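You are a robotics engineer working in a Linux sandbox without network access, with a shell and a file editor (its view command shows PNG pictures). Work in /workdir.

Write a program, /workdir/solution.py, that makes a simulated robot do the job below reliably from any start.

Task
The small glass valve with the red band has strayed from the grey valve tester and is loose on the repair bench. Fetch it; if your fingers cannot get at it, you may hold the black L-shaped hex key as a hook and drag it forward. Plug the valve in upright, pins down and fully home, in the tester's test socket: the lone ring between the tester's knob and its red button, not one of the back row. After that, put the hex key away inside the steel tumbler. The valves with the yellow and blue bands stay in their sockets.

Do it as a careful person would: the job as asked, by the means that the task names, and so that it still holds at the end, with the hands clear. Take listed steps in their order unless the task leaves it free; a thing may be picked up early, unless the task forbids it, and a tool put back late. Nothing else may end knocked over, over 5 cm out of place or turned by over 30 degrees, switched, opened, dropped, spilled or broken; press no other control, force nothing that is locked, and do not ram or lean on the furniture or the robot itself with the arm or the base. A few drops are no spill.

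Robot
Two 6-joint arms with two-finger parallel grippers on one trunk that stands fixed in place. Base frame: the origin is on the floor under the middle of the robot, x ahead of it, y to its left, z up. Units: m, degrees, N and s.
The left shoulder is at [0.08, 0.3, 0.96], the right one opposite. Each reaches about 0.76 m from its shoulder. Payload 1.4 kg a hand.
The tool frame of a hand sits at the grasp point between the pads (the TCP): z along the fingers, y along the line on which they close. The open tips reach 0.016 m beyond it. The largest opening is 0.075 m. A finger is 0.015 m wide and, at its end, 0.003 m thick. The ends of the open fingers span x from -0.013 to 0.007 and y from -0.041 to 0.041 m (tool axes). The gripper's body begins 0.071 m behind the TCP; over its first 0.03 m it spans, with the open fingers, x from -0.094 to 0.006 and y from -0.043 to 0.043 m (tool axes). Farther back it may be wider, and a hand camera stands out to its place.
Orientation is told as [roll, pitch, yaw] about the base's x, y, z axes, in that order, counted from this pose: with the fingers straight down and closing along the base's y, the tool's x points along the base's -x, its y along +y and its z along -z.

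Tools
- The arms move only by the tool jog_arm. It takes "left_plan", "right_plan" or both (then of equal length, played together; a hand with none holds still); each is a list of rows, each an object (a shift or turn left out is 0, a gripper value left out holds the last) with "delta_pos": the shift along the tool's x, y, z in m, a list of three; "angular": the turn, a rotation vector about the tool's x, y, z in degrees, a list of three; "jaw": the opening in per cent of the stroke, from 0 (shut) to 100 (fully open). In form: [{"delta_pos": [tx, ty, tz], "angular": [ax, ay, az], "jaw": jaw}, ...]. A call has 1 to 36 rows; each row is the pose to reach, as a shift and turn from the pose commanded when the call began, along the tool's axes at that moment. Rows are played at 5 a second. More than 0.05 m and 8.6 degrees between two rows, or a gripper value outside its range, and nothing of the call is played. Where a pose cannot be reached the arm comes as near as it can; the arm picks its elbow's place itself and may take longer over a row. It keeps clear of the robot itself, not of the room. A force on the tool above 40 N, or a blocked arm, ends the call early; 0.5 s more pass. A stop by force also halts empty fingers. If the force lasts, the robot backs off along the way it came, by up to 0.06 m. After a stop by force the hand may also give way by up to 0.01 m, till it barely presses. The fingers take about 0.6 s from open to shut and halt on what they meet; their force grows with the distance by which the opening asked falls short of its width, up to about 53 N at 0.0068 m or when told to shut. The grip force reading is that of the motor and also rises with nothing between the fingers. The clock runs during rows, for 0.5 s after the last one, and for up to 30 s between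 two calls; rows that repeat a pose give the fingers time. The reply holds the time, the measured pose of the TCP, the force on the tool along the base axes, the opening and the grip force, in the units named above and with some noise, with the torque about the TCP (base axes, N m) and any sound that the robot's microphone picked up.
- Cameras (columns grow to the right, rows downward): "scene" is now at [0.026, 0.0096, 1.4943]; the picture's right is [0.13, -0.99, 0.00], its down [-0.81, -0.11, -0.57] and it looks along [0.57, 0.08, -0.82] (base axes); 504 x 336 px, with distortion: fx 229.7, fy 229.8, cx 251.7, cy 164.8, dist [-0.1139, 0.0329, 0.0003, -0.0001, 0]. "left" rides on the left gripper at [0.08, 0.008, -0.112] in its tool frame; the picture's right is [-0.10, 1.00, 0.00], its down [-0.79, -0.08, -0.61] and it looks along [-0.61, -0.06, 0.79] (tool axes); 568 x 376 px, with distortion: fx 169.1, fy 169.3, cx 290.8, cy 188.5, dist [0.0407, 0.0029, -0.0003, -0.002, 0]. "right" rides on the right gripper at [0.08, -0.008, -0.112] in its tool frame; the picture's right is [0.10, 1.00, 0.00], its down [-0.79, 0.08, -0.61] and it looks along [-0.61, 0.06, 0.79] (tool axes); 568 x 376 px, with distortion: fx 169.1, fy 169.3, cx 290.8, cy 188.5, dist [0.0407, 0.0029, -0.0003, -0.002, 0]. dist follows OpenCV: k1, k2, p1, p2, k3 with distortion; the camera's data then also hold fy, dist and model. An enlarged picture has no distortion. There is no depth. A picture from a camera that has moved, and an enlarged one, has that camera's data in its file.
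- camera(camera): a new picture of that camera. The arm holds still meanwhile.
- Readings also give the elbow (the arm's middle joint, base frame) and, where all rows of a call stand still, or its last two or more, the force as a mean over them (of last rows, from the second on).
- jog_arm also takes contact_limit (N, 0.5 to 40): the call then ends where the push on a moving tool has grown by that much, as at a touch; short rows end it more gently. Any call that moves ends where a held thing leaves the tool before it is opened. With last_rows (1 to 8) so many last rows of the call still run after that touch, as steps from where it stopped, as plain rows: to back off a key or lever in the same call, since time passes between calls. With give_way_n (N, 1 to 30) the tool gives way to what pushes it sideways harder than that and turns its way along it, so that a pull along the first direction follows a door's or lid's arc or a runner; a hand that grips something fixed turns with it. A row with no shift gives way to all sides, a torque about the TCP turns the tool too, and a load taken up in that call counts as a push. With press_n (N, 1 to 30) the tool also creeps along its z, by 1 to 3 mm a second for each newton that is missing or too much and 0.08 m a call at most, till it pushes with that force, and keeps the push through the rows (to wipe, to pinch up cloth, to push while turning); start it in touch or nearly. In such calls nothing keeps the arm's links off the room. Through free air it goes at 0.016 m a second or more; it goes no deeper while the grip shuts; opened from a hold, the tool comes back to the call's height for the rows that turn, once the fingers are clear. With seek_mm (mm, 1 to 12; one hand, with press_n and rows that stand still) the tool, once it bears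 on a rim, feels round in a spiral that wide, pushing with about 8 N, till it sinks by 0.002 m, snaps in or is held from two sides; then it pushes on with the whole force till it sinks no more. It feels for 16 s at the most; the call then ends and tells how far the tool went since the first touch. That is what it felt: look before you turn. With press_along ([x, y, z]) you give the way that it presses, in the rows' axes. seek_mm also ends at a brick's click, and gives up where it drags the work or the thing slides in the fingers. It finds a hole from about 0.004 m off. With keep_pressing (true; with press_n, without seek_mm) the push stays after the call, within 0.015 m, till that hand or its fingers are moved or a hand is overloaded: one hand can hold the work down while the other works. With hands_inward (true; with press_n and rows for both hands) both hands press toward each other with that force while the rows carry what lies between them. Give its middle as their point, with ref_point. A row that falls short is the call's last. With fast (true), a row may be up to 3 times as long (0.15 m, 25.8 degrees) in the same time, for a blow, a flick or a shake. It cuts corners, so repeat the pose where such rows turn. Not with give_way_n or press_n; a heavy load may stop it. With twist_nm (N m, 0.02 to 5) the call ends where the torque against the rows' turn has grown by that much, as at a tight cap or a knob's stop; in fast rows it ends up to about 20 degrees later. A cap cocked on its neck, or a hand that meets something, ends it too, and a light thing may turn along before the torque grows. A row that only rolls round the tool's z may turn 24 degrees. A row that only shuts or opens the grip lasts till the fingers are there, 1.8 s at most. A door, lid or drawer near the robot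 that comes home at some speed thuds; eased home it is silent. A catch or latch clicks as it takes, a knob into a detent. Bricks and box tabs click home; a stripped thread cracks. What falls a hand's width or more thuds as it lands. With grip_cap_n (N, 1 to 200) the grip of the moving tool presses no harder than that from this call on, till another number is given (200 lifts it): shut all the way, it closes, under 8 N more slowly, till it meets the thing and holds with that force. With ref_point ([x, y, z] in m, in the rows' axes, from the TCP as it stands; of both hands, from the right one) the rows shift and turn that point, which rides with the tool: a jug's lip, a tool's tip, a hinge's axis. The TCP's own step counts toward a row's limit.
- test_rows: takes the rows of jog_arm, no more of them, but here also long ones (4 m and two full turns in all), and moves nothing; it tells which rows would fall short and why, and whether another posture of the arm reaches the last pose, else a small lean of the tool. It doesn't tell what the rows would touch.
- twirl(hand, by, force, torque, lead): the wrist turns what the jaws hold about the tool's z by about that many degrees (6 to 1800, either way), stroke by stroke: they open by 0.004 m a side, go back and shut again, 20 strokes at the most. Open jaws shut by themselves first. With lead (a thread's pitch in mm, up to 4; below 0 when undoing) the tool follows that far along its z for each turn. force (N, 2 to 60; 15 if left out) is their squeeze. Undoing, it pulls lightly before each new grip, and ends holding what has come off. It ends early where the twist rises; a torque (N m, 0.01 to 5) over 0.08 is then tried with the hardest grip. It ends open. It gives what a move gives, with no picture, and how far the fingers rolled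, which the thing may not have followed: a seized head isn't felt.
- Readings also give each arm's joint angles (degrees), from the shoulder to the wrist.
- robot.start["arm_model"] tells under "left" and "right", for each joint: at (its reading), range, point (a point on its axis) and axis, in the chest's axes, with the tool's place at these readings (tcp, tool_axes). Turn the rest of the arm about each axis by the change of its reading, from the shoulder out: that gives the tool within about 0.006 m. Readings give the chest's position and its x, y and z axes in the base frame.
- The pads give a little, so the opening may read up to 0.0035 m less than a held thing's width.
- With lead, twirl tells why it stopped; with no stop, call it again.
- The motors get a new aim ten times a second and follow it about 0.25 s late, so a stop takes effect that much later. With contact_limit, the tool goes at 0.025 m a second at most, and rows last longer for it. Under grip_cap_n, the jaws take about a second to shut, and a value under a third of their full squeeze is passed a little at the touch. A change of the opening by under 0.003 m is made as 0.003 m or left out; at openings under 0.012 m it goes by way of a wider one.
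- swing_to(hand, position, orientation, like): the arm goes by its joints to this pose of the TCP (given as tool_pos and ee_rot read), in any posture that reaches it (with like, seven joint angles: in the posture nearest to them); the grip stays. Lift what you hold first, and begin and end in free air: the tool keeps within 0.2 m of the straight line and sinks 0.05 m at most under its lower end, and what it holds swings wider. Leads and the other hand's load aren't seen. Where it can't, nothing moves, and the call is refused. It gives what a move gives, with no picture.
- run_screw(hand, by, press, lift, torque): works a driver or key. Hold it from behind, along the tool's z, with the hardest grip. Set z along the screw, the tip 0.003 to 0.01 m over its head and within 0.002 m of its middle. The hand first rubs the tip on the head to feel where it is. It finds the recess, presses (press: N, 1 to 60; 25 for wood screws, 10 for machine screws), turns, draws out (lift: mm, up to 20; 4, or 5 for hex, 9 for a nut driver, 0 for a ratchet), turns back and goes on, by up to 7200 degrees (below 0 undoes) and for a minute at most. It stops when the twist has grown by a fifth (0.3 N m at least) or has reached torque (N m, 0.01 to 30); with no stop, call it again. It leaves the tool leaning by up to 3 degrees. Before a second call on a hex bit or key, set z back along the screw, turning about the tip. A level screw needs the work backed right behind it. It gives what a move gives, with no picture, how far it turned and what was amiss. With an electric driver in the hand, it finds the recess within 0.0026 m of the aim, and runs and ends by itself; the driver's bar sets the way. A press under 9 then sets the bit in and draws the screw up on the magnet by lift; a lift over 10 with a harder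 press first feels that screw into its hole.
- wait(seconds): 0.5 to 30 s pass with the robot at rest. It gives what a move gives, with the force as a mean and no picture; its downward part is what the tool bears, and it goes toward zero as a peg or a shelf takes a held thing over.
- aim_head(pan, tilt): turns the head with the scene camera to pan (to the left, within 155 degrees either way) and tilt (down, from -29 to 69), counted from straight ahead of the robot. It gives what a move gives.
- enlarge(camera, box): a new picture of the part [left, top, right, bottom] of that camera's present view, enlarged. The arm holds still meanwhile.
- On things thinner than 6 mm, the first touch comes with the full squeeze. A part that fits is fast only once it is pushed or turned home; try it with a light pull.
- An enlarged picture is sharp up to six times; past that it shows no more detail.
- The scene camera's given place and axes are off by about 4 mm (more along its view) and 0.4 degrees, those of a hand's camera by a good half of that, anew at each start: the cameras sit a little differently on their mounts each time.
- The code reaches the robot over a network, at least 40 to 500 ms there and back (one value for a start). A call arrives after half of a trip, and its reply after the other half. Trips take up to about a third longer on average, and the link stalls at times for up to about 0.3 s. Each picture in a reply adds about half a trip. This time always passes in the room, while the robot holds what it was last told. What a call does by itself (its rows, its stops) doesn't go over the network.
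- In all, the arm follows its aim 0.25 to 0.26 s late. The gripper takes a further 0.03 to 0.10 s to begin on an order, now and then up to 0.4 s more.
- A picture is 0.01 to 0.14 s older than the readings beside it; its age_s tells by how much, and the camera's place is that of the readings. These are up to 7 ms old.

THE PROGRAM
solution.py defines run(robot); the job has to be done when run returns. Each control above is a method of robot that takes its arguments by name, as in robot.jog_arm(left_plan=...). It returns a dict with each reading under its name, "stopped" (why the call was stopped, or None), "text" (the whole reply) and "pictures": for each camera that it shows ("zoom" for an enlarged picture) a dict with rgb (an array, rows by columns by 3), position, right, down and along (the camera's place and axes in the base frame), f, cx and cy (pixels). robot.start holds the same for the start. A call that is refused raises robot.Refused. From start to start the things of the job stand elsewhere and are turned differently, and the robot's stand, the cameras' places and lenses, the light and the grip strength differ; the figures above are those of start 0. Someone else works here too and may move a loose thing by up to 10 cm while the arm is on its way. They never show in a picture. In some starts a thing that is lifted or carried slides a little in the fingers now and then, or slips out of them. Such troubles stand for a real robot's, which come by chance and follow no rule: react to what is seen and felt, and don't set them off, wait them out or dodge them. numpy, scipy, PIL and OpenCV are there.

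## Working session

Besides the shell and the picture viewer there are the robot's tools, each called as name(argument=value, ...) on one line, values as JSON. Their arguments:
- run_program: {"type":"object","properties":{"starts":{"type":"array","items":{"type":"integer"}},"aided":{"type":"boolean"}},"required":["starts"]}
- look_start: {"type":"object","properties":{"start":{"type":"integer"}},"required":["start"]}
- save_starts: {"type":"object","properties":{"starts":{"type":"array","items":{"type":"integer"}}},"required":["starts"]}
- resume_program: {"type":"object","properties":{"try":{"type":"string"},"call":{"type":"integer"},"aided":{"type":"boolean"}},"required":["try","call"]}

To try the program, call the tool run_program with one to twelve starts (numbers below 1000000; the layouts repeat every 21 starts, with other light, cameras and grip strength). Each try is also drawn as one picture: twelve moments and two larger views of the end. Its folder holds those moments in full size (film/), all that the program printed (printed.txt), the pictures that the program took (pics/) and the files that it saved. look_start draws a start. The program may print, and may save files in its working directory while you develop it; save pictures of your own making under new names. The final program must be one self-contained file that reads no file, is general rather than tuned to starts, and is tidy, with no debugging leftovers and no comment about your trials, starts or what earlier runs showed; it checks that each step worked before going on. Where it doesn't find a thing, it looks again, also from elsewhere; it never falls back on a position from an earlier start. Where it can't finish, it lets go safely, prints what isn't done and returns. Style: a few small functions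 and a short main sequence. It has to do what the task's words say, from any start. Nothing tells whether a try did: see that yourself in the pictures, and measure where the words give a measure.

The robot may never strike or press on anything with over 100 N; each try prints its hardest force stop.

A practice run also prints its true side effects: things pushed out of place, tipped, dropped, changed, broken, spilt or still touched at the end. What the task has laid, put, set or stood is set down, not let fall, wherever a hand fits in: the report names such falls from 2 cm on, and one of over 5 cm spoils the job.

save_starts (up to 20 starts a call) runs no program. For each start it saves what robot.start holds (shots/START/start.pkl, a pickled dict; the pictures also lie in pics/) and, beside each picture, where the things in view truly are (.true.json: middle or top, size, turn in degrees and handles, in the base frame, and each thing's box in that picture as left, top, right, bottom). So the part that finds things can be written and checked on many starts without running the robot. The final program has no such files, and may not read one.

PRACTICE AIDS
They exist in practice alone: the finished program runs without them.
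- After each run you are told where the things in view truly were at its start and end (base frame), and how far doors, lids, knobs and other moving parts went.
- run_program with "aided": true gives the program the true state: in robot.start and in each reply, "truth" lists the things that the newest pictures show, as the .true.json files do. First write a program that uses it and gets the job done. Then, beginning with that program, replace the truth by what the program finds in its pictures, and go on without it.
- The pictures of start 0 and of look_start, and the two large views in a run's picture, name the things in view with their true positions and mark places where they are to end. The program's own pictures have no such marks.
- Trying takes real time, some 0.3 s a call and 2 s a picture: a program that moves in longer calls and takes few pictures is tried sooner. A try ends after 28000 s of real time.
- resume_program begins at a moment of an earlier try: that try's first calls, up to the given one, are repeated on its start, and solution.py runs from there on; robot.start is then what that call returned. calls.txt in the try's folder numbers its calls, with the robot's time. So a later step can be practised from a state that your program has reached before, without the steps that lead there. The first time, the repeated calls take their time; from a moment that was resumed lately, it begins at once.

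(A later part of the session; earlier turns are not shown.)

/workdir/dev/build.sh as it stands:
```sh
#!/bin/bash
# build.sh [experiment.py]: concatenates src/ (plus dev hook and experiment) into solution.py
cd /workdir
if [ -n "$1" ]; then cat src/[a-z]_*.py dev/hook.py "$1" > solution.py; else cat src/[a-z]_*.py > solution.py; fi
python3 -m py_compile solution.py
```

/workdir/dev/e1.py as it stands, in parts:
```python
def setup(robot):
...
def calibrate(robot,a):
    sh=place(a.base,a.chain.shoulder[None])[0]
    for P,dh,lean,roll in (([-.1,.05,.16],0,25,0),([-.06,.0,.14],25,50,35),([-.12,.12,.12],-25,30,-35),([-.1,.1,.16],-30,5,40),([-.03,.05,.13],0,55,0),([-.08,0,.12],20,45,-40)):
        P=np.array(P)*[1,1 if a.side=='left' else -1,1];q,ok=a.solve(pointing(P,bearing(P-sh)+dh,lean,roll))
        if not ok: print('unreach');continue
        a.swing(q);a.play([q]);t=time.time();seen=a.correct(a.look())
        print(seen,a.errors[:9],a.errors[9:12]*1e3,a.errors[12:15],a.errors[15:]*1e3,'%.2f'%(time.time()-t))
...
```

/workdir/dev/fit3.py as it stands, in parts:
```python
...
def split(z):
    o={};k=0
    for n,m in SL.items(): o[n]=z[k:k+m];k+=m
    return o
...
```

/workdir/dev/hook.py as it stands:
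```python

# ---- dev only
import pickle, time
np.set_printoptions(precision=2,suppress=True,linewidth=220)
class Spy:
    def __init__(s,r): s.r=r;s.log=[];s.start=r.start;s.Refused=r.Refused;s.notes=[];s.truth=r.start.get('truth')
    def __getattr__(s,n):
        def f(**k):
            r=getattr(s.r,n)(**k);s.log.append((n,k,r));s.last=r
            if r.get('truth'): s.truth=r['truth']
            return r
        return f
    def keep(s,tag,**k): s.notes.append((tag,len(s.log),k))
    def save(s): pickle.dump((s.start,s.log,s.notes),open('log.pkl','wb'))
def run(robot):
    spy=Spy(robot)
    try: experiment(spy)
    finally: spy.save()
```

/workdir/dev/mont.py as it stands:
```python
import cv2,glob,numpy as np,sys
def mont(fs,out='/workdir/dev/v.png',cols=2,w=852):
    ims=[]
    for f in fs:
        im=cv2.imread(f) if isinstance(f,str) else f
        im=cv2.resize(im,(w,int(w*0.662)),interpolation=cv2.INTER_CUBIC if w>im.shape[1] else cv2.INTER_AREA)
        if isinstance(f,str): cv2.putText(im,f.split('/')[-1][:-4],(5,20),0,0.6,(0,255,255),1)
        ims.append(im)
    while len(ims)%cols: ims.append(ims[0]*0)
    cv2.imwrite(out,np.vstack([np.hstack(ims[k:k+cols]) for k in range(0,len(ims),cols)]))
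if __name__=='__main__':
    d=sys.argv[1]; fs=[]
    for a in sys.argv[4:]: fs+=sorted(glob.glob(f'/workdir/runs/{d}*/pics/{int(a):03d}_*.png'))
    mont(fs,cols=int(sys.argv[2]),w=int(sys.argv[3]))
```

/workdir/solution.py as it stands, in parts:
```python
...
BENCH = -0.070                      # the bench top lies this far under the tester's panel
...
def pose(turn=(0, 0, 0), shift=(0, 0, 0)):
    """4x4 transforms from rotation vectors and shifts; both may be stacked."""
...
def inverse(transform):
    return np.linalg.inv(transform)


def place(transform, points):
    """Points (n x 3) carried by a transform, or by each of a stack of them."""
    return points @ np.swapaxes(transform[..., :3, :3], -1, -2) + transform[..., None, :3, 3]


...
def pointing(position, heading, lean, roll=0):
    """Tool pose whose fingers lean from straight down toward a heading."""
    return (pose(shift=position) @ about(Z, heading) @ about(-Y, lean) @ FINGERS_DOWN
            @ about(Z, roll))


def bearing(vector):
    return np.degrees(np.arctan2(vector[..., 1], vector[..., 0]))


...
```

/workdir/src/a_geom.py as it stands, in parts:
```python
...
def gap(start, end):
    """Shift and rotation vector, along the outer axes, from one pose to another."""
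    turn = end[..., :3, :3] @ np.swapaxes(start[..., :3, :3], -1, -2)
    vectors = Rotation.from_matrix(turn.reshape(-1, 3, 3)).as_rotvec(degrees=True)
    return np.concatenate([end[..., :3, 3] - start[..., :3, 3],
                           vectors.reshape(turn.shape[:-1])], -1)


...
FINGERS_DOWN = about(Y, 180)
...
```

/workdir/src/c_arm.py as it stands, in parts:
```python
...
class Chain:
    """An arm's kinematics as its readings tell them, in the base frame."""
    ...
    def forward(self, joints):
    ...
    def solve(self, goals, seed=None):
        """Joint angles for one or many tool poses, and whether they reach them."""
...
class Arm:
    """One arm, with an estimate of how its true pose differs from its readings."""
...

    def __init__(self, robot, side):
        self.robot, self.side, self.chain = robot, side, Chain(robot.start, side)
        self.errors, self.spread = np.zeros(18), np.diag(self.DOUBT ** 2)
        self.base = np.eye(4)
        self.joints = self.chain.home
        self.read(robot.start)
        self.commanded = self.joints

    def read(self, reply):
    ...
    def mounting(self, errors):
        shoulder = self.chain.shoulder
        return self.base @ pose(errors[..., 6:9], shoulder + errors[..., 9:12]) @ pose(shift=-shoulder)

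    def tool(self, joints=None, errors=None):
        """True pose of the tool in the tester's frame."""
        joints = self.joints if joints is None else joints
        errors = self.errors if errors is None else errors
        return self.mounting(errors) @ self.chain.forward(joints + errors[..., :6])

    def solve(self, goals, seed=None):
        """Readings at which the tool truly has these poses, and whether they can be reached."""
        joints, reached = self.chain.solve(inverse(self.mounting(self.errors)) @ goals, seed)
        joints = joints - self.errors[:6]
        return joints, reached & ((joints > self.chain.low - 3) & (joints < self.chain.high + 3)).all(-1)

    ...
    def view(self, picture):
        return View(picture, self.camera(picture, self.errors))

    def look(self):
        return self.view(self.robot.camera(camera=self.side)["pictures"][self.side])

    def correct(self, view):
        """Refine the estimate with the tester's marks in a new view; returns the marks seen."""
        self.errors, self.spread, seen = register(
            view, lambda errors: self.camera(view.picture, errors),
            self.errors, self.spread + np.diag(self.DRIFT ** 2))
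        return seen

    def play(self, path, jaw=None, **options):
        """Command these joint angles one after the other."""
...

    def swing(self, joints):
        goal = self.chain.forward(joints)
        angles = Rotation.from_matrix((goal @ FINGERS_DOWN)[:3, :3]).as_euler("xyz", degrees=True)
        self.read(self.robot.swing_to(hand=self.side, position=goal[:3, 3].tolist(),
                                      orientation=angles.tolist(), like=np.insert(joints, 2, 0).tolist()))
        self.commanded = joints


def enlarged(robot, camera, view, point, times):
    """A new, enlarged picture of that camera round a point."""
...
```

run_program(starts=[1])

```text
start 1: the program ran to its end; ended at 131 s after 55 calls; force stops 0; side effects: none; picture: runs/009_start1/film.png
truly, at the start (base frame, m): banded valve middle [0.7, 0.32, 0.853], turned 0.0 degrees; valve tester test socket middle [0.626, 0.06, 0.892], turned -90.0 degrees; hex key middle [0.53, 0.216, 0.822], turned 105.0 degrees; steel tumbler middle [0.527, -0.068, 0.864], turned -15.0 degrees; heater voltage knob middle [0.626, 0.155, 0.899], turned to 0.0 degrees (shut 0.0, open 120.0); valve tester power switch middle [0.626, -0.14, 0.896], turned to -7.0 degrees (shut -7.0, open 7.0); shorts test button middle [0.621, -0.085, 0.894], slid to -0.0 (shut 0.0, open 0.003); crimping lever middle [0.599, -0.55, 1.007], turned to -50.0 degrees (shut -50.0, open 3.0); emission test button middle [0.621, -0.03, 0.894], slid to -0.0 (shut 0.0, open 0.003); small parts drawer middle [0.636, 0.5, 0.716], slid to 0.0 (shut 0.0, open 0.3); banded valve middle [0.741, 0.13, 0.918], turned -90.0 degrees; waxing sponge middle [0.536, -0.67, 0.836]; banded valve middle [0.741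, 0.08, 0.918], turned -90.0 degrees; soldering iron middle [0.781, 0.53, 0.863], turned -90.0 degrees; string drawer middle [0.636, 0.0, 0.716], slid to 0.0 (shut 0.0, open 0.3); soldering iron stand middle [0.756, 0.53, 0.846], turned -90.0 degrees
truly, at the end (base frame, m): banded valve middle [0.7, 0.32, 0.853], turned 0.0 degrees; valve tester test socket middle [0.626, 0.06, 0.892], turned -90.0 degrees; hex key middle [0.53, 0.216, 0.822], turned 105.0 degrees; steel tumbler middle [0.527, -0.068, 0.864], turned -15.0 degrees; emission test button middle [0.621, -0.03, 0.894], slid to -0.0 (shut 0.0, open 0.003); heater voltage knob middle [0.626, 0.155, 0.899], turned to 0.0 degrees (shut 0.0, open 120.0); banded valve middle [0.741, 0.08, 0.918], turned -90.0 degrees; emission meter needle middle [0.724, -0.027, 0.894], turned to -0.0 degrees (shut 0.0, open 80.0); shorts test button middle [0.621, -0.085, 0.894], slid to -0.0 (shut 0.0, open 0.003); banded valve middle [0.741, 0.13, 0.918], turned -90.0 degrees; valve tester power switch middle [0.626, -0.14, 0.896], turned to -7.0 degrees (shut -7.0, open 7.0); string drawer middle [0.636, 0.0, 0.716], slid to 0.0 (shut 0.0, open 0.3); current limit knob middle [0.897, 0.04, 0.948], turned to 135.0 degrees (shut 0.0, open 270.0); cross screwdriver middle [0.856, 0.0, 0.835], turned -88.0 degrees; supply voltage knob middle [0.897, 0.11, 0.944], turned to 0.0 degrees (shut 0.0, open 210.0); supply power switch middle [0.9, 0.185, 0.952], turned to -7.0 degrees (shut -7.0, open 7.0)
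truly, parts that move: heater voltage knob turns from 0 (shut) to 120 (open) degrees: 0 at the start, 0 to 0 on the way, 0 at the end; valve tester power switch turns from -7 (shut) to 7 (open) degrees: -7 at the start, -7 to -7 on the way, -7 at the end; shorts test button slides from 0 (shut) to 3 (open) mm: -0 at the start, -0 to -0 on the way, -0 at the end; crimping lever turns from -50 (shut) to 3 (open) degrees: -50 at the start, -50 to -50 on the way, -50 at the end; emission test button slides from 0 (shut) to 3 (open) mm: -0 at the start, -0 to -0 on the way, -0 at the end; small parts drawer slides from 0 (shut) to 300 (open) mm: 0 at the start, 0 to 0 on the way, 0 at the end; string drawer slides from 0 (shut) to 300 (open) mm: 0 at the start, 0 to 0 on the way, 0 at the end; pickup winder crank turns from 0 (shut) to 360 (open) degrees: 0 at the start, 0 to 0 on the way, 0 at the end
'] [ 1.    1.97 -0.92  2.59  1.8   0.74  0.69  0.39 -0.14] [ 4.35  5.07 18.58] [-0.04 -0.01 -0.01] [ 0.02  1.26 -0.07] 1.09
unreach
['meter', 'button', 'knob', 'socket', 'spare'] [ 1.14  1.75  0.09  2.09  1.84  0.94  0.75  0.24 -0.12] [ 7.7   4.87 19.68] [-0.09 -0.01 -0.02] [ 0.02  1.34 -1.85] 0.81
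['meter', 'button', 'knob', 'socket'] [ 1.18  0.98  0.39  2.59  1.69  1.04  0.83  0.26 -0.1 ] [10.06  5.45 15.17] [-0.09  0.03  0.03] [-0.2   2.73 -0.75] 0.89
fast
[-0.17 -0.12  1.2   0.1  -0.17 -0.32] [ 0.    0.09  0.26 -0.07  0.11  0.05] [-0.21  0.43 -2.6 ] [ 1.6 -0.6  0.4]
[ 0.09 -1.   -0.14 -0.59  0.09  0.35] [ 0.03 -0.06  0.2  -0.08  0.   -0.07] [-0.44 -0.03 -0.55] [-2.4  0.2 -0.2]
[-0.23  1.25 -0.47  0.69 -0.08 -0.43] [-0.01  0.06 -0.07  0.28  0.11 -0.02] [-0.39  0.74 -0.86] [-3.7  2.6 -1.8]
[ 0.02 -0.8   0.31  0.11  0.23 -0.24] [-0.   -0.04 -0.08  0.14 -0.08  0.07] [-0.32 -0.17  0.64] [ 1.  -0.7  0.4]
[-0.27  0.34 -0.39  0.02 -0.2   0.1 ] [ 0.02  0.29 -0.5   0.48  0.03 -0.02] [-0.01 -0.14 -0.61] [-0.7  1.6 -0.1]
[-0.15  0.01  0.12  0.32  0.25  0.27] [ 0.08  0.23 -0.24  0.26  0.13  0.12] [-0.25 -0.49 -1.36] [ 1.8 -0.7  1. ]
slow
[ 0.26 -0.7  -1.    0.72  0.15  0.01] [ 0.05  0.25  0.05  0.02 -0.05 -0.02] [-0.45 -0.42 -2.89] [-1.8  1.8 -1.1]
[-0.14  1.3   0.2  -0.26  0.33 -0.21] [ 0.03  0.08  0.74 -0.19  0.07 -0.11] [-1.45  0.65 -5.57] [-0.3 -0.2 -1.2]
[-0.1  -1.03 -0.2   0.29 -0.42  0.04] [-0.01 -0.06  0.6  -0.39  0.19  0.05] [-0.43  0.85 -2.54] [-1.1  0.9 -0.6]
[ 0.07  1.22 -0.32  0.26  0.56  0.05] [0.09 0.37 0.17 0.03 0.17 0.03] [-0.54 -0.22 -5.06] [-3.1  2.1 -3.2]
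[-0.11  0.12  0.47  0.15 -0.16 -0.5 ] [-0.02  0.03  0.25  0.02 -0.22  0.05] [-0.88 -0.12 -2.23] [-0.9  0.  -0.8]
[ 0.39 -0.66 -0.58  0.56 -0.23 -0.11] [ 0.03  0.17  0.36 -0.02 -0.05  0.02] [-1.14  0.04 -4.23] [-4.   1.  -2.3]
slow3
[-0.23  0.18 -0.27 -0.27  0.06 -0.21] [ 0.01  0.36 -0.1  -0.15 -0.03  0.14] [ 0.67 -0.54 -2.62] [ 3.9 -1.3  1.1]
[-0.19  0.97 -0.17 -0.19  0.09  0.32] [ 0.    0.19 -0.52  0.26 -0.    0.  ] [ 0.75 -0.4   1.13] [ 3.7 -2.   0.6]
[ 0.22 -0.9   0.1  -0.33  0.47  0.07] [ 0.1   0.05  0.32 -0.21  0.06  0.02] [-0.67 -0.61 -2.2 ] [ 1.8 -0.8 -0.7]
[-0.29 -0.73  0.11 -0.07 -0.3  -0.32] [-0.03  0.03  0.28 -0.49  0.11  0.09] [ 0.93  0.18 -0.93] [ 0.5 -1.2  0.4]
[ 0.26  0.24 -0.27 -0.18  0.49  0.35] [-0.02  0.05  0.35 -0.29  0.01  0.1 ] [-0.13  0.26 -2.16] [ 5.6 -2.3  0.3]
[-0.01  0.25  0.5   0.1   0.24 -0.31] [ 0.09  0.12 -0.02  0.41 -0.01  0.16] [-1.63 -0.44 -2.24] [0.  0.6 0.1]
```

```bash
cd /workdir
cat >> src/c_arm.py <<'E'
E
python3 - <<'E'
s=open('/workdir/src/c_arm.py').read()
s=s.replace('''    def swing(self, joints):''','''    def settle(self, joints):
        """Come to rest at these angles: a small, fading wiggle works the joints' friction off."""
        fading = np.linspace(2, 0, 16) * (-1) ** np.arange(16)
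        self.play([joints, *(joints + np.outer(fading, self.WIGGLE))])

    def swing(self, joints):''').replace('''
    def __init__(self, robot, side):''','''    WIGGLE = np.array([0.3, 1, -1, -0.7, 0.45, 0.4])

    def __init__(self, robot, side):''')
open('/workdir/src/c_arm.py','w').write(s)
s=open('/workdir/dev/e1.py').read()
open('/workdir/dev/e0.py','w').write(s[:s.index('SG=np')])
E
cat > dev/e2.py <<'E'
exec(open('/workdir/dev/e0.py').read())
E2=np.eye(6)[1]
def show(a,t): T=a.tool();print(t,T[:3,3]*1e3,'lag',a.commanded-a.joints,'F',a.force,'w',a.opening,a.stopped)
def side(robot,R,X,k=4):
    v=R.look();return enlarged(robot,R.side,v,np.array(X),k)
def experiment(robot):
    L,R=setup(robot);calibrate(robot,L);a=L
    sh=place(a.base,a.chain.shoulder[None])[0];P=np.array([.074,.26,BENCH+.046])
    for lean in range(30,60,2):
        G=pointing(P,bearing(P-sh),lean);q,ok=a.solve(G)
        if ok and q[2]>36: break
    print('lean',lean,q)
    a.swing(q-12*E2);a.play([q-12*E2],jaw=70);print(a.correct(a.look()))
    q=a.solve(G)[0];a.play(np.linspace(a.commanded,q-5*E2,4)[1:]);a.settle(q-5*E2);v=a.look();print(a.correct(v));enlarged(robot,'left',v,P,3)
    q=a.solve(G)[0];a.settle(q-5*E2);show(a,'above')
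    a.play(np.linspace(q-5*E2,q,7)[1:]);show(a,'down')
    for i in range(3):
        if q[1]-a.joints[1]>.15: a.play([a.commanded+E2*(q[1]-a.joints[1])]*2);show(a,'more')
    v=a.look();enlarged(robot,'left',v,P,3)
    a.play([a.commanded]*4,jaw=0,grip_cap_n=30);show(a,'shut');print(robot.last['left_grip_force'])
    G=a.tool();held=inverse(G)@pose(shift=[.074,.26,BENCH])
    a.play(np.linspace(a.commanded,q-12*E2,12)[1:]);show(a,'lift')
    v=a.look();enlarged(robot,'left',v,(a.tool()@held)[:3,3]+.03*Z,3.5);enlarged(robot,'left',v,(a.tool()@held)[:3,3]+.01*Z,6)
    best=None
    for dh in range(-40,41,5):
        h=bearing(-sh)+dh-bearing(G[:3,2]);T=pose(h*Z,[0,0,0])@inverse(held);qs,ok=a.solve(T)
        if ok and(best is None or qs[2]>best[0][2]):best=qs,T,dh
    qs,T,dh=best;print('socket',qs,dh)
    a.swing(qs-12*E2);a.play([a.commanded]);print(a.correct(a.look()));qs=a.solve(T)[0]
    a.play(np.linspace(a.commanded,qs-2.2*E2,8)[1:]);a.settle(qs-2.2*E2);show(a,'hover')
    v=a.look();print(a.correct(v));z=enlarged(robot,'left',v,[0,0,.03],3.5);print(a.correct(a.view(z)));show(a,'hover')
    calib=np.array([-.1,-.2,.12]);R.swing(R.solve(pointing(calib,70,50))[0]);R.play([R.commanded]);print(R.correct(R.look()),R.errors)
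    side(robot,R,[0,0,.03],6)
E
dev/build.sh dev/e2.py
```

```text
(no output)
```

run_program(starts=[1], aided=true)

```text
start 1: the program ran to its end; ended at 48 s after 48 calls; force stops 0; side effects: valve red is still touched; picture: runs/010_start1/film.png
truly, at the start (base frame, m): banded valve middle [0.7, 0.32, 0.853], turned 0.0 degrees; valve tester test socket middle [0.626, 0.06, 0.892], turned -90.0 degrees; hex key middle [0.53, 0.216, 0.822], turned 105.0 degrees; steel tumbler middle [0.527, -0.068, 0.864], turned -15.0 degrees; heater voltage knob middle [0.626, 0.155, 0.899], turned to 0.0 degrees (shut 0.0, open 120.0); valve tester power switch middle [0.626, -0.14, 0.896], turned to -7.0 degrees (shut -7.0, open 7.0); shorts test button middle [0.621, -0.085, 0.894], slid to -0.0 (shut 0.0, open 0.003); crimping lever middle [0.599, -0.55, 1.007], turned to -50.0 degrees (shut -50.0, open 3.0); emission test button middle [0.621, -0.03, 0.894], slid to -0.0 (shut 0.0, open 0.003); small parts drawer middle [0.636, 0.5, 0.716], slid to 0.0 (shut 0.0, open 0.3); banded valve middle [0.741, 0.13, 0.918], turned -90.0 degrees; waxing sponge middle [0.536, -0.67, 0.836]; banded valve middle [0.741, 0.08, 0.918], turned -90.0 degrees; soldering iron middle [0.781, 0.53, 0.863], turned -90.0 degrees; string drawer middle [0.636, 0.0, 0.716], slid to 0.0 (shut 0.0, open 0.3); soldering iron stand middle [0.756, 0.53, 0.846], turned -90.0 degrees
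truly, at the end (base frame, m): banded valve middle [0.626, 0.058, 0.945], turned -25.0 degrees; valve tester test socket middle [0.626, 0.06, 0.892], turned -90.0 degrees; hex key middle [0.53, 0.216, 0.822], turned 105.0 degrees; steel tumbler middle [0.527, -0.068, 0.864], turned -15.0 degrees; emission test button middle [0.621, -0.03, 0.894], slid to -0.0 (shut 0.0, open 0.003); heater voltage knob middle [0.626, 0.155, 0.899], turned to 0.0 degrees (shut 0.0, open 120.0); banded valve middle [0.741, 0.08, 0.918], turned -90.0 degrees; banded valve middle [0.741, 0.13, 0.918], turned -90.0 degrees; shorts test button middle [0.621, -0.085, 0.894], slid to -0.0 (shut 0.0, open 0.003); valve tester power switch middle [0.626, -0.14, 0.896], turned to -7.0 degrees (shut -7.0, open 7.0); turns counter reset button middle [0.608, -0.34, 0.944], slid to -0.0 (shut 0.0, open 0.003); string drawer middle [0.636, 0.0, 0.716], slid to 0.0 (shut 0.0, open 0.3); pickup winder crank middle [0.548, -0.37, 0.895], turned to 0.0 degrees (shut 0.0, open 360.0); current limit knob middle [0.897, 0.04, 0.948], turned to 135.0 degrees (shut 0.0, open 270.0); supply voltage knob middle [0.897, 0.11, 0.944], turned to 0.0 degrees (shut 0.0, open 210.0); supply power switch middle [0.9, 0.185, 0.952], turned to -7.0 degrees (shut -7.0, open 7.0)
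truly, parts that move: heater voltage knob turns from 0 (shut) to 120 (open) degrees: 0 at the start, 0 to 0 on the way, 0 at the end; valve tester power switch turns from -7 (shut) to 7 (open) degrees: -7 at the start, -7 to -7 on the way, -7 at the end; shorts test button slides from 0 (shut) to 3 (open) mm: -0 at the start, -0 to -0 on the way, -0 at the end; crimping lever turns from -50 (shut) to 3 (open) degrees: -50 at the start, -50 to -50 on the way, -50 at the end; emission test button slides from 0 (shut) to 3 (open) mm: -0 at the start, -0 to -0 on the way, -0 at the end; small parts drawer slides from 0 (shut) to 300 (open) mm: 0 at the start, 0 to 0 on the way, 0 at the end; string drawer slides from 0 (shut) to 300 (open) mm: 0 at the start, 0 to 0 on the way, 0 at the end; pickup winder crank turns from 0 (shut) to 360 (open) degrees: 0 at the start, 0 to 0 on the way, 0 at the end
tester [611.41  61.65 904.  ] [620.35  59.02 896.43] -0.19794571673402633
unreach
['meter', 'button', 'knob', 'socket', 'spare'] [-0.04  0.59  0.66  2.43  1.05 -0.46  0.15  0.01  0.01] [ 4.41 -8.1  11.76] [ 0.01 -0.    0.  ] [0.03 0.22 0.07] 0.69
['button', 'knob', 'socket'] [ 0.88  1.69 -0.75  2.61  1.72  0.6   0.65  0.36 -0.13] [ 4.68  3.63 16.94] [-0.04 -0.02 -0.01] [-0.05  1.11 -0.07] 0.62
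unreach
['meter', 'button', 'knob', 'socket', 'spare'] [ 0.87  1.5   0.38  1.89  1.69  0.63  0.67  0.31 -0.1 ] [ 6.71  2.66 19.41] [-0.08 -0.01 -0.01] [-0.04  1.4  -1.56] 0.75
['meter', 'button', 'knob', 'socket'] [ 0.9   0.77  0.62  2.4   1.52  0.71  0.72  0.36 -0.08] [ 8.95  3.34 15.01] [-0.06  0.06  0.06] [-0.31  2.82 -0.51] 0.77
lean 40 [-2.48 61.15 43.81 30.9  88.05 -0.08]
['spare']
[]
above [ 79.58 258.97  23.53] lag [-0.04 -0.26 -0.51  0.29  0.03  0.06] F [ 0.7  0.2 -0.9] w 0.0531 None
down [ 76.76 259.3  -12.19] lag [-0.06  1.05  0.02  0.25  0.01  0.06] F [-2.1  0.2  1.2] w 0.0531 None
more [ 72.75 259.86 -27.42] lag [-0.01  1.21 -0.99  0.65  0.03  0.1 ] F [-6.  -0.6  0.8] w 0.0531 None
more [ 72.42 260.11 -31.63] lag [ 0.01  0.8  -0.67  0.5   0.04  0.12] F [-8.7 -0.4 -0.3] w 0.0531 None
shut [ 72.84 260.   -31.56] lag [ 0.03  0.77 -0.65  0.6   0.16  0.13] F [-0.4 -0.6  1.8] w 0.02 None
25.8
lift [ 80.28 257.97  90.01] lag [-0.   -0.76 -0.87  0.15  0.18  0.06] F [ 1.9 -0.9 -1.1] w 0.02 None
socket [22.81 51.37 47.33 37.38 88.41  0.1 ] 0
['meter', 'button', 'spare']
hover [-0.53 -0.09 58.19] lag [-0.01 -0.36  0.28 -0.29 -0.01 -0.06] F [-4.5  2.4 -1.9] w 0.02 None
['meter', 'button', 'knob', 'socket', 'spare']
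['socket']
hover [-1.53 -1.74 58.34] lag [-0.01 -0.36  0.28 -0.29 -0.01 -0.06] F [-4.5  2.4 -1.9] w 0.02 None
['meter', 'button', 'knob'] [ 0.34  0.02  0.32  1.    0.54 -0.58 -0.11 -0.02  0.05  0.   -0.    0.    0.    0.01  0.   -0.    0.   -0.  ]
```

```bash
cd /workdir; ls runs/010_start1/pics | grep png | tr '\n' ' '; python3 - <<'E'
import sys,glob;sys.path.insert(0,'/workdir/dev')
from mont import mont
fs=sorted(glob.glob('/workdir/runs/010_start1/pics/*.png'))[-12:]
mont(fs,cols=3,w=620)
E
```

```text
000_left.png 000_right.png 000_scene.png 006_scene.png 007_zoom.png 010_left.png 013_left.png 017_left.png 020_left.png 024_left.png 028_left.png 029_zoom.png 035_left.png 036_zoom.png 040_left.png 041_zoom.png 042_zoom.png 045_left.png 049_left.png 050_zoom.png 053_right.png 054_right.png 055_zoom.png 
```

View /workdir/dev/v.png

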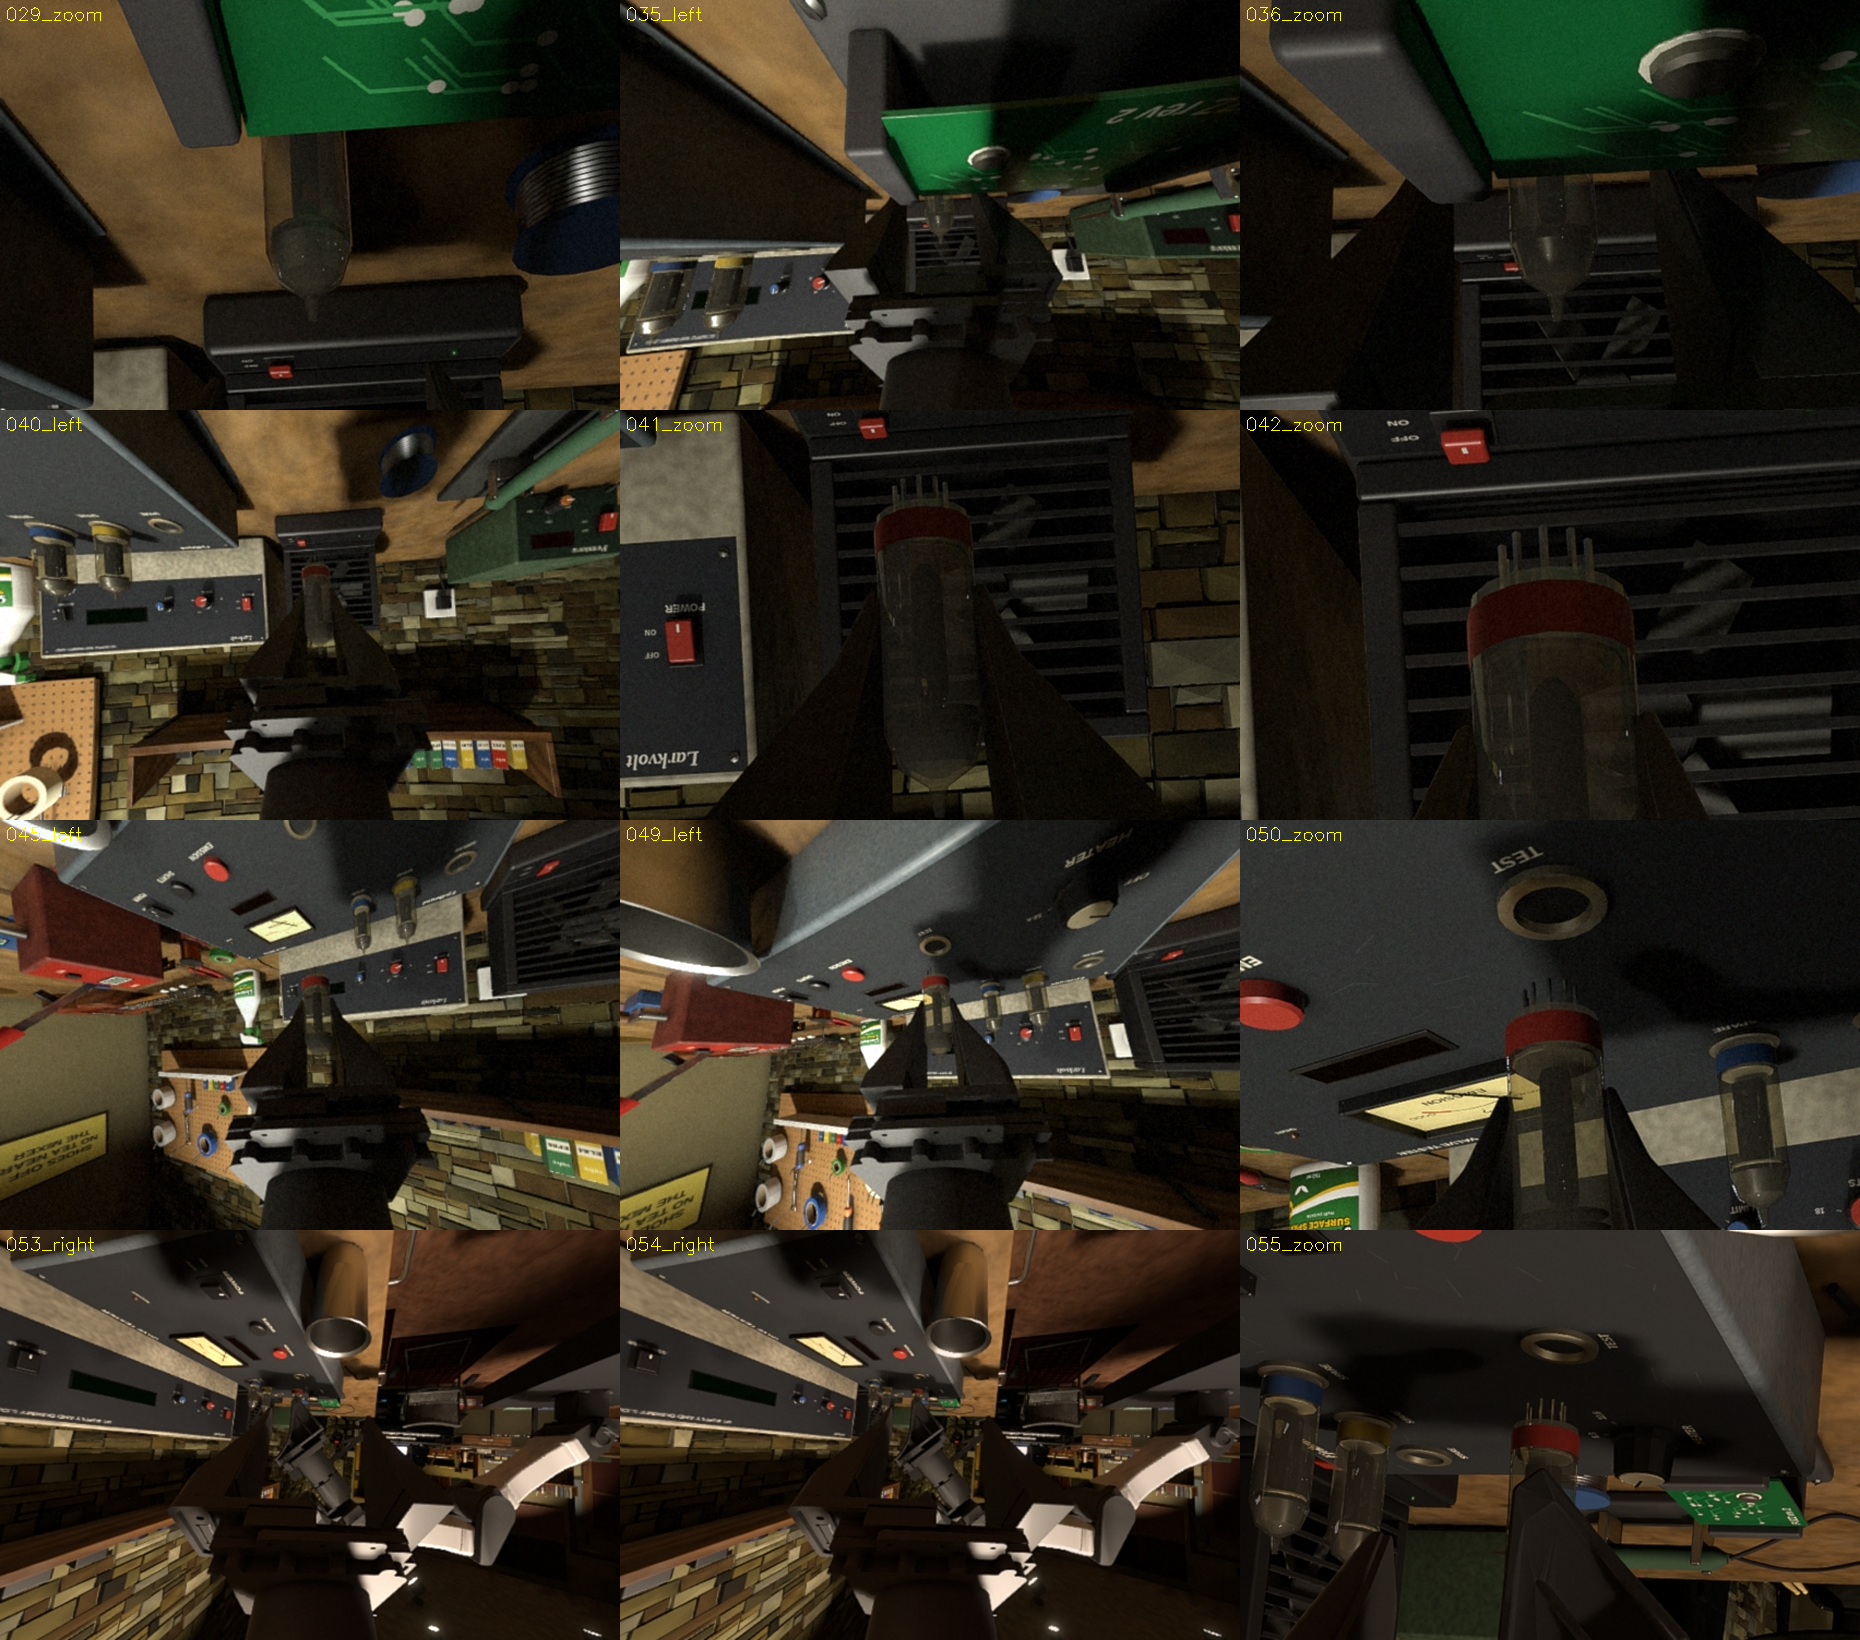

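```bash
cd /workdir; cat runs/010_start1/calls.txt | tail -12; cat > dev/res.py <<'E'
exec(open('/workdir/dev/e0.py').read())
E2=np.eye(6)[1]
def stash(robot,name,arms,**k):
    pickle.dump((robot.start,[{f:getattr(a,f) for f in('errors','spread','base','commanded','joints')} for a in arms],k),open(f'/workdir/dev/{name}.pkl','wb'));print('stash at call',len(robot.log))
def unstash(robot,name):
    st,ds,k=pickle.load(open(f'/workdir/dev/{name}.pkl','rb'));robot.start=st
    arms=[Arm(robot,s) for s in('left','right')]
    for a,d in zip(arms,ds): a.__dict__.update(d)
    return arms,k
def truevalve(robot):
    return [(t['centre'],t['tilt']) for t in robot.truth or [] if t['name']=='banded valve' and abs(t['centre'][0]-.741)>.003]
E
python3 - <<'E'
s=open('/workdir/dev/e2.py').read().replace("dev/e0.py","dev/res.py")
s+='''    rv=R.look();a.read(robot.wait(seconds=.5))
    stash(robot,'hover1',[L,R],held=held,rv=rv.picture)
    qs=a.solve(T)[0];a.settle(qs-1.2*E2)
    def foot(t): F=a.tool()@held;print(t,'foot',F[:3,3]*1e3,'ax',np.degrees(F[:2,2]),'lag',a.commanded-a.joints,'F',a.force,a.stopped)
    foot('h');enlarged(robot,'right',rv,[0,0,.02],6);print(truevalve(robot))
    for i in range(14):
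        a.play([a.commanded+E2*(.5 if i<8 else 1.5)]*2);foot(i)
        if i%2: enlarged(robot,'right',rv,[0,0,.02],6);print(truevalve(robot),robot.log[-2][2]['text'].split('head pan')[1][20:])
'''
open('/workdir/dev/e3.py','w').write(s)
E
dev/build.sh dev/e3.py
```

```text
37 38.4 s swing_to
38 39.2 s jog_arm
39 39.2 s camera
40 41.2 s jog_arm
41 45.2 s jog_arm
42 45.3 s camera
43 45.4 s enlarge
44 47.0 s swing_to
45 47.8 s jog_arm
46 47.8 s camera
47 48.0 s camera
48 48.0 s enlarge
```

run_program(starts=[1], aided=true)

```text
start 1: the program ran to its end; ended at 66 s after 72 calls; force stops 0; side effects: valve red is still touched; picture: runs/011_start1/film.png
truly, at the start (base frame, m): banded valve middle [0.7, 0.32, 0.853], turned 0.0 degrees; valve tester test socket middle [0.626, 0.06, 0.892], turned -90.0 degrees; hex key middle [0.53, 0.216, 0.822], turned 105.0 degrees; steel tumbler middle [0.527, -0.068, 0.864], turned -15.0 degrees; heater voltage knob middle [0.626, 0.155, 0.899], turned to 0.0 degrees (shut 0.0, open 120.0); valve tester power switch middle [0.626, -0.14, 0.896], turned to -7.0 degrees (shut -7.0, open 7.0); shorts test button middle [0.621, -0.085, 0.894], slid to -0.0 (shut 0.0, open 0.003); crimping lever middle [0.599, -0.55, 1.007], turned to -50.0 degrees (shut -50.0, open 3.0); emission test button middle [0.621, -0.03, 0.894], slid to -0.0 (shut 0.0, open 0.003); small parts drawer middle [0.636, 0.5, 0.716], slid to 0.0 (shut 0.0, open 0.3); banded valve middle [0.741, 0.13, 0.918], turned -90.0 degrees; waxing sponge middle [0.536, -0.67, 0.836]; banded valve middle [0.741, 0.08, 0.918], turned -90.0 degrees; soldering iron middle [0.781, 0.53, 0.863], turned -90.0 degrees; string drawer middle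 [0.636, 0.0, 0.716], slid to 0.0 (shut 0.0, open 0.3); soldering iron stand middle [0.756, 0.53, 0.846], turned -90.0 degrees
truly, at the end (base frame, m): banded valve middle [0.626, 0.06, 0.918], turned -26.0 degrees; valve tester test socket middle [0.626, 0.06, 0.892], turned -90.0 degrees; hex key middle [0.53, 0.216, 0.822], turned 105.0 degrees; steel tumbler middle [0.527, -0.068, 0.864], turned -15.0 degrees; emission test button middle [0.621, -0.03, 0.894], slid to -0.0 (shut 0.0, open 0.003); heater voltage knob middle [0.626, 0.155, 0.899], turned to 0.0 degrees (shut 0.0, open 120.0); banded valve middle [0.741, 0.08, 0.918], turned -90.0 degrees; banded valve middle [0.741, 0.13, 0.918], turned -90.0 degrees; shorts test button middle [0.621, -0.085, 0.894], slid to -0.0 (shut 0.0, open 0.003); valve tester power switch middle [0.626, -0.14, 0.896], turned to -7.0 degrees (shut -7.0, open 7.0); string drawer middle [0.636, 0.0, 0.716], slid to 0.0 (shut 0.0, open 0.3); turns counter reset button middle [0.608, -0.34, 0.944], slid to -0.0 (shut 0.0, open 0.003); pickup winder crank middle [0.548, -0.37, 0.895], turned to 0.0 degrees (shut 0.0, open 360.0); current limit knob middle [0.897, 0.04, 0.948], turned to 135.0 degrees (shut 0.0, open 270.0); supply voltage knob middle [0.897, 0.11, 0.944], turned to 0.0 degrees (shut 0.0, open 210.0); supply power switch middle [0.9, 0.185, 0.952], turned to -7.0 degrees (shut -7.0, open 7.0)
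truly, parts that move: heater voltage knob turns from 0 (shut) to 120 (open) degrees: 0 at the start, 0 to 0 on the way, 0 at the end; valve tester power switch turns from -7 (shut) to 7 (open) degrees: -7 at the start, -7 to -7 on the way, -7 at the end; shorts test button slides from 0 (shut) to 3 (open) mm: -0 at the start, -0 to -0 on the way, -0 at the end; crimping lever turns from -50 (shut) to 3 (open) degrees: -50 at the start, -50 to -50 on the way, -50 at the end; emission test button slides from 0 (shut) to 3 (open) mm: -0 at the start, -0 to -0 on the way, -0 at the end; small parts drawer slides from 0 (shut) to 300 (open) mm: 0 at the start, 0 to 0 on the way, 0 at the end; string drawer slides from 0 (shut) to 300 (open) mm: 0 at the start, 0 to 0 on the way, 0 at the end; pickup winder crank turns from 0 (shut) to 360 (open) degrees: 0 at the start, 0 to 0 on the way, 0 at the end
e
26.0
lift [ 82.67 259.25  92.05] lag [ 0.06 -1.43  0.72 -0.75 -0.13 -0.16] F [15.6  0.1  3.6] w 0.02 None
socket [22.75 51.49 47.32 37.43 88.34 -0.03] 0
['meter', 'button', 'spare']
hover [-1.69 -0.94 57.04] lag [-0.13 -0.01 -0.45  0.05 -0.03 -0.1 ] F [-4.6  1.8 -1.9] w 0.02 None
['meter', 'button', 'knob', 'socket', 'spare']
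['socket']
hover [-2.11 -2.77 56.84] lag [-0.13 -0.01 -0.45  0.05 -0.03 -0.1 ] F [-4.6  1.8 -1.9] w 0.02 None
['meter', 'button', 'knob'] [ 0.3   0.05  0.3   0.8   0.48 -0.49 -0.1  -0.02  0.04  0.   -0.    0.    0.    0.    0.   -0.    0.   -0.  ]
stash at call 49
h foot [ 0.44 -0.8  10.36] ax [-0.77  0.26] lag [-0.06 -0.33  0.38 -0.44 -0.01  0.1 ] F [ 0.  -1.  -0.2] None
[([0.625, 0.061, 0.936], 1)]
0 foot [ 0.99 -0.58  8.66] ax [-0.77  0.26] lag [-0.01  0.06  0.2  -0.15  0.02  0.13] F [-1.9  0.3  0.6] None
1 foot [ 0.41 -0.46  6.7 ] ax [-0.58  0.18] lag [-0.03  0.48 -0.01 -0.06  0.01  0.12] F [ 1.8 -1.6  2.1] None
[([0.625, 0.061, 0.933], 1)] 
2 foot [-1.32  0.11  0.51] ax [-0.09  0.04] lag [-0.02  0.93 -1.09  0.56  0.11  0.13] F [-1.4 -0.3 -1.1] None
3 foot [ 0.16 -0.55 -0.13] ax [-0.07  0.11] lag [-0.    0.85 -0.17  0.23  0.15  0.07] F [-13.6   5.1  -2.2] None
[([0.626, 0.06, 0.926], 1)] 
4 foot [ 0.36 -0.94 -0.35] ax [-0.07  0.11] lag [-0.03  1.23  0.    0.18  0.13  0.05] F [-1.9 -0.1  2.8] None
5 foot [ 0.17 -1.   -1.13] ax [0.03 0.07] lag [-0.03  1.62  0.07  0.12  0.2   0.12] F [-7.8  3.6  1.1] None
[([0.626, 0.06, 0.926], 1)] 
6 foot [ 0.04 -1.32 -2.18] ax [0.32 0.01] lag [-0.07  1.63  0.86 -0.48  0.14 -0.05] F [-10.7   4.1   1.3] None
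7 foot [ 0.6  -0.88 -2.89] ax [0.35 0.08] lag [ 0.02  2.01  0.92 -0.42  0.23 -0.05] F [-8.7  3.1  3.1] None
[([0.626, 0.06, 0.925], 0)] 
8 foot [ 0.95 -1.38 -3.58] ax [ 0.4  -0.03] lag [-0.05  3.16  1.47 -0.71  0.08 -0.11] F [0.  0.1 9.6] None
9 foot [ 0.49 -2.1  -5.04] ax [ 0.72 -0.08] lag [-0.09  4.19  2.13 -1.21  0.22 -0.07] F [-2.9  1.2 10.7] None
[([0.626, 0.06, 0.924], 0)] 
10 foot [ 0.6  -2.29 -7.51] ax [ 0.9  -0.16] lag [-0.11  5.32  2.35 -1.25  0.21 -0.08] F [-6.5  2.3 13.9] None
11 foot [  0.79  -1.66 -13.34] ax [ 1.27 -0.32] lag [-0.04  6.23  2.3  -1.02  0.25 -0.03] F [-7.8  3.7 15.3] None
[([0.626, 0.06, 0.918], 1)] 
heard: snap
12 foot [  0.6   -2.19 -14.33] ax [ 1.36 -0.36] lag [-0.11  7.55  2.45 -1.09  0.21 -0.08] F [-4.9  2.6 19.3] None
13 foot [  1.25  -2.23 -15.3 ] ax [ 1.54 -0.44] lag [-0.08  8.45  3.45 -1.68  0.22 -0.06] F [-8.2  3.3 22.4] None
[([0.626, 0.06, 0.918], 1)]
```

```bash
cd /workdir
python3 - <<'E'
import pickle
for f in('a_geom','b_view','c_arm'): exec(open(f'/workdir/src/{f}.py').read())
np.set_printoptions(precision=2,suppress=True,linewidth=200)
A=[];B=[]
for run in('009_start1','011_start1'):
    st,log,_=pickle.load(open(f'runs/{run}/log.pkl','rb'));c=Chain(st,'left');C=None
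    for n,k,r in log:
        if n=='swing_to' and k['hand']=='left': C=pose(Rotation.from_euler('xyz',k['orientation'],degrees=True).as_rotvec(degrees=True),k['position'])@FINGERS_DOWN
        elif n=='jog_arm' and 'left_plan' in k and C is not None: row=k['left_plan'][-1];C=C@pose(row['angular'],row['delta_pos'])
        else: continue
        if C is None: continue
        if 'heard' in r['text']: print({a:b for a,b in r.items() if 'heard' in a or 'sound' in a}, list(r.keys()))
        q=np.array(r['left_joint angles'])[Chain.JOINTS];qc=c.solve(C,q)[0]
        J=gap(c.forward(q),c.forward(q+.01*np.eye(6)))/.01*np.r_[[180/np.pi]*3,[1]*3]
        A.append(qc-q);B.append(-J@np.r_[r['left_ft_force'],r['left_wrist_torque']])
A=np.array(A);B=np.array(B)
for j in range(6):
    k=np.polyfit(A[:,j],B[:,j],1);print(j,'Nm/deg',k,'Nm/rad',k[0]*57.3,'res',np.std(B[:,j]-np.polyval(k,A[:,j])))
print(np.c_[A,B][-16:])
E
```

```text
{'heard': 'snap'} ['stopped', 'text', 't', 'left_tool_pos', 'left_ee_rot', 'left_ft_force', 'left_wrist_torque', 'left_gripper_width', 'left_grip_force', 'left_joint angles', 'left_elbow', 'right_tool_pos', 'right_ee_rot', 'right_ft_force', 'right_wrist_torque', 'right_gripper_width', 'right_grip_force', 'right_joint angles', 'right_elbow', "left joints allow a turn about the tool's z of", 'chest position', 'chest axes', 'head pan, tilt', 'heard', 'truth', 'pictures']
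0 Nm/deg [0.86 0.06] Nm/rad 49.18588904963082 res 0.3721474826762485
1 Nm/deg [1.2  0.09] Nm/rad 68.55816096418752 res 1.2893216791063289
2 Nm/deg [1.82 0.13] Nm/rad 104.39174169565221 res 1.2285514658350276
3 Nm/deg [-0.61  0.03] Nm/rad -34.84262625098327 res 1.1973847215537814
4 Nm/deg [ 0.15 -0.02] Nm/rad 8.594770208998398 res 0.11428190614785377
5 Nm/deg [0.14 0.  ] Nm/rad 7.900198286797478 res 0.05370320921351084
[[-0.11  0.02 -0.45  0.01 -0.04 -0.11 -0.1  -1.09 -1.58 -1.24  0.03 -0.02]
 [-0.08 -0.34  0.39 -0.43 -0.03  0.08 -0.57 -0.13 -0.02  0.04  0.15 -0.03]
 [-0.08  0.16  0.09 -0.13 -0.03  0.08 -0.3   0.29 -0.15 -0.34  0.1  -0.02]
 [ 0.02  0.46 -0.01 -0.13  0.07  0.08 -0.42  1.18  1.14  0.66  0.06 -0.04]
 [-0.08  0.95 -1.    0.47  0.07  0.08 -0.52 -0.61 -0.59 -0.33  0.13 -0.01]
 [ 0.02  0.95 -0.31  0.37  0.17  0.08 -0.35 -1.49 -3.46 -3.2   0.07 -0.06]
 [ 0.02  1.35 -0.2   0.36  0.17  0.08 -0.46  1.49  0.64 -0.1   0.15 -0.11]
 [-0.08  1.65  0.    0.16  0.17  0.08  0.13  0.5  -1.15 -1.6  -0.01 -0.  ]
 [-0.08  1.75  0.7  -0.34  0.17 -0.02 -0.25  0.52 -1.63 -2.2   0.1  -0.08]
 [ 0.02  2.16  0.79 -0.33  0.17 -0.02 -0.32  1.61 -0.55 -1.52  0.09 -0.05]
 [-0.08  3.25  1.29 -0.63  0.17 -0.12  0.03  5.47  3.46  1.05  0.04  0.01]
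 [-0.08  4.25  2.1  -1.14  0.17 -0.12 -0.02  5.97  3.22  0.46  0.04 -0.02]
 [-0.08  5.45  2.1  -1.14  0.17 -0.12 -0.29  7.71  3.69  0.04  0.15 -0.04]
 [-0.08  6.25  2.31 -1.04  0.17 -0.02  0.25  8.6   4.   -0.02 -0.02 -0.06]
 [-0.08  7.55  2.39 -1.03  0.17 -0.02  0.3  10.97  6.    1.04 -0.03  0.  ]
 [-0.08  8.45  3.39 -1.73  0.27 -0.12 -0.08 12.75  6.58  0.77  0.08 -0.06]]
```

```bash
cd /workdir; cat > dev/e4.py <<'E'
exec(open('/workdir/dev/res.py').read())
def experiment(robot):
    (a,R),k=unstash(robot,'hover1');held=k['held'];rv=R.view(k['rv'])
    def foot(t,look=False):
        F=a.tool()@held;r=robot.last
        if look: enlarged(robot,'right',rv,[0,0,.02],6)
        print(t,'foot',F[:3,3]*1e3,'ax',np.degrees(F[:2,2]),'lag',a.commanded-a.joints,'F',a.force,r['left_wrist_torque'],a.stopped,r.get('heard'),truevalve(robot) if look else '')
    a.play([a.commanded]*3,jaw=0,grip_cap_n=200);print(robot.last['left_grip_force'],a.opening)
    T=a.tool();T=pose(shift=-(T@held)[:3,3]+[0,0,.008])@pose(np.cross((T@held)[:3,2],Z)*57.3*0)@T
    F=a.tool()@held;T=pose(bearing(F[:3,0])*Z,[0,0,.008])@inverse(held)
    q=a.solve(T)[0];a.settle(q-.4*E2);foot('h',1)
    down=(inverse(a.chain.forward(a.commanded))[:3,:3]@inverse(a.mounting(a.errors))[:3,:3]@-Z).tolist()
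    down=(inverse(a.tool())[:3,:3]@-Z).tolist()
    for n in (6,25):
        a.play([a.commanded]*15,press_n=n,press_along=down);foot('press',1);print(robot.log[-2][2]['text'].split('head pan')[1][20:],robot.log[-2][2]['text'][:200].split('t:')[0])
    a.swing(a.joints);foot('swing',1)
    q=a.joints.copy()
    for j,d in((1,4),(2,4),(3,4),(3,8),(4,5),(0,2)):
        for s in(1,-1):
            if j in(1,2) and s<0: continue
            a.play([q+s*d*np.eye(6)[j]/2]+[q+s*d*np.eye(6)[j]]*6);foot((j,s*d));a.play([q+s*d*np.eye(6)[j]/2,q])
    foot('end',1)
E
dev/build.sh dev/e4.py
```

```text
(no output)
```

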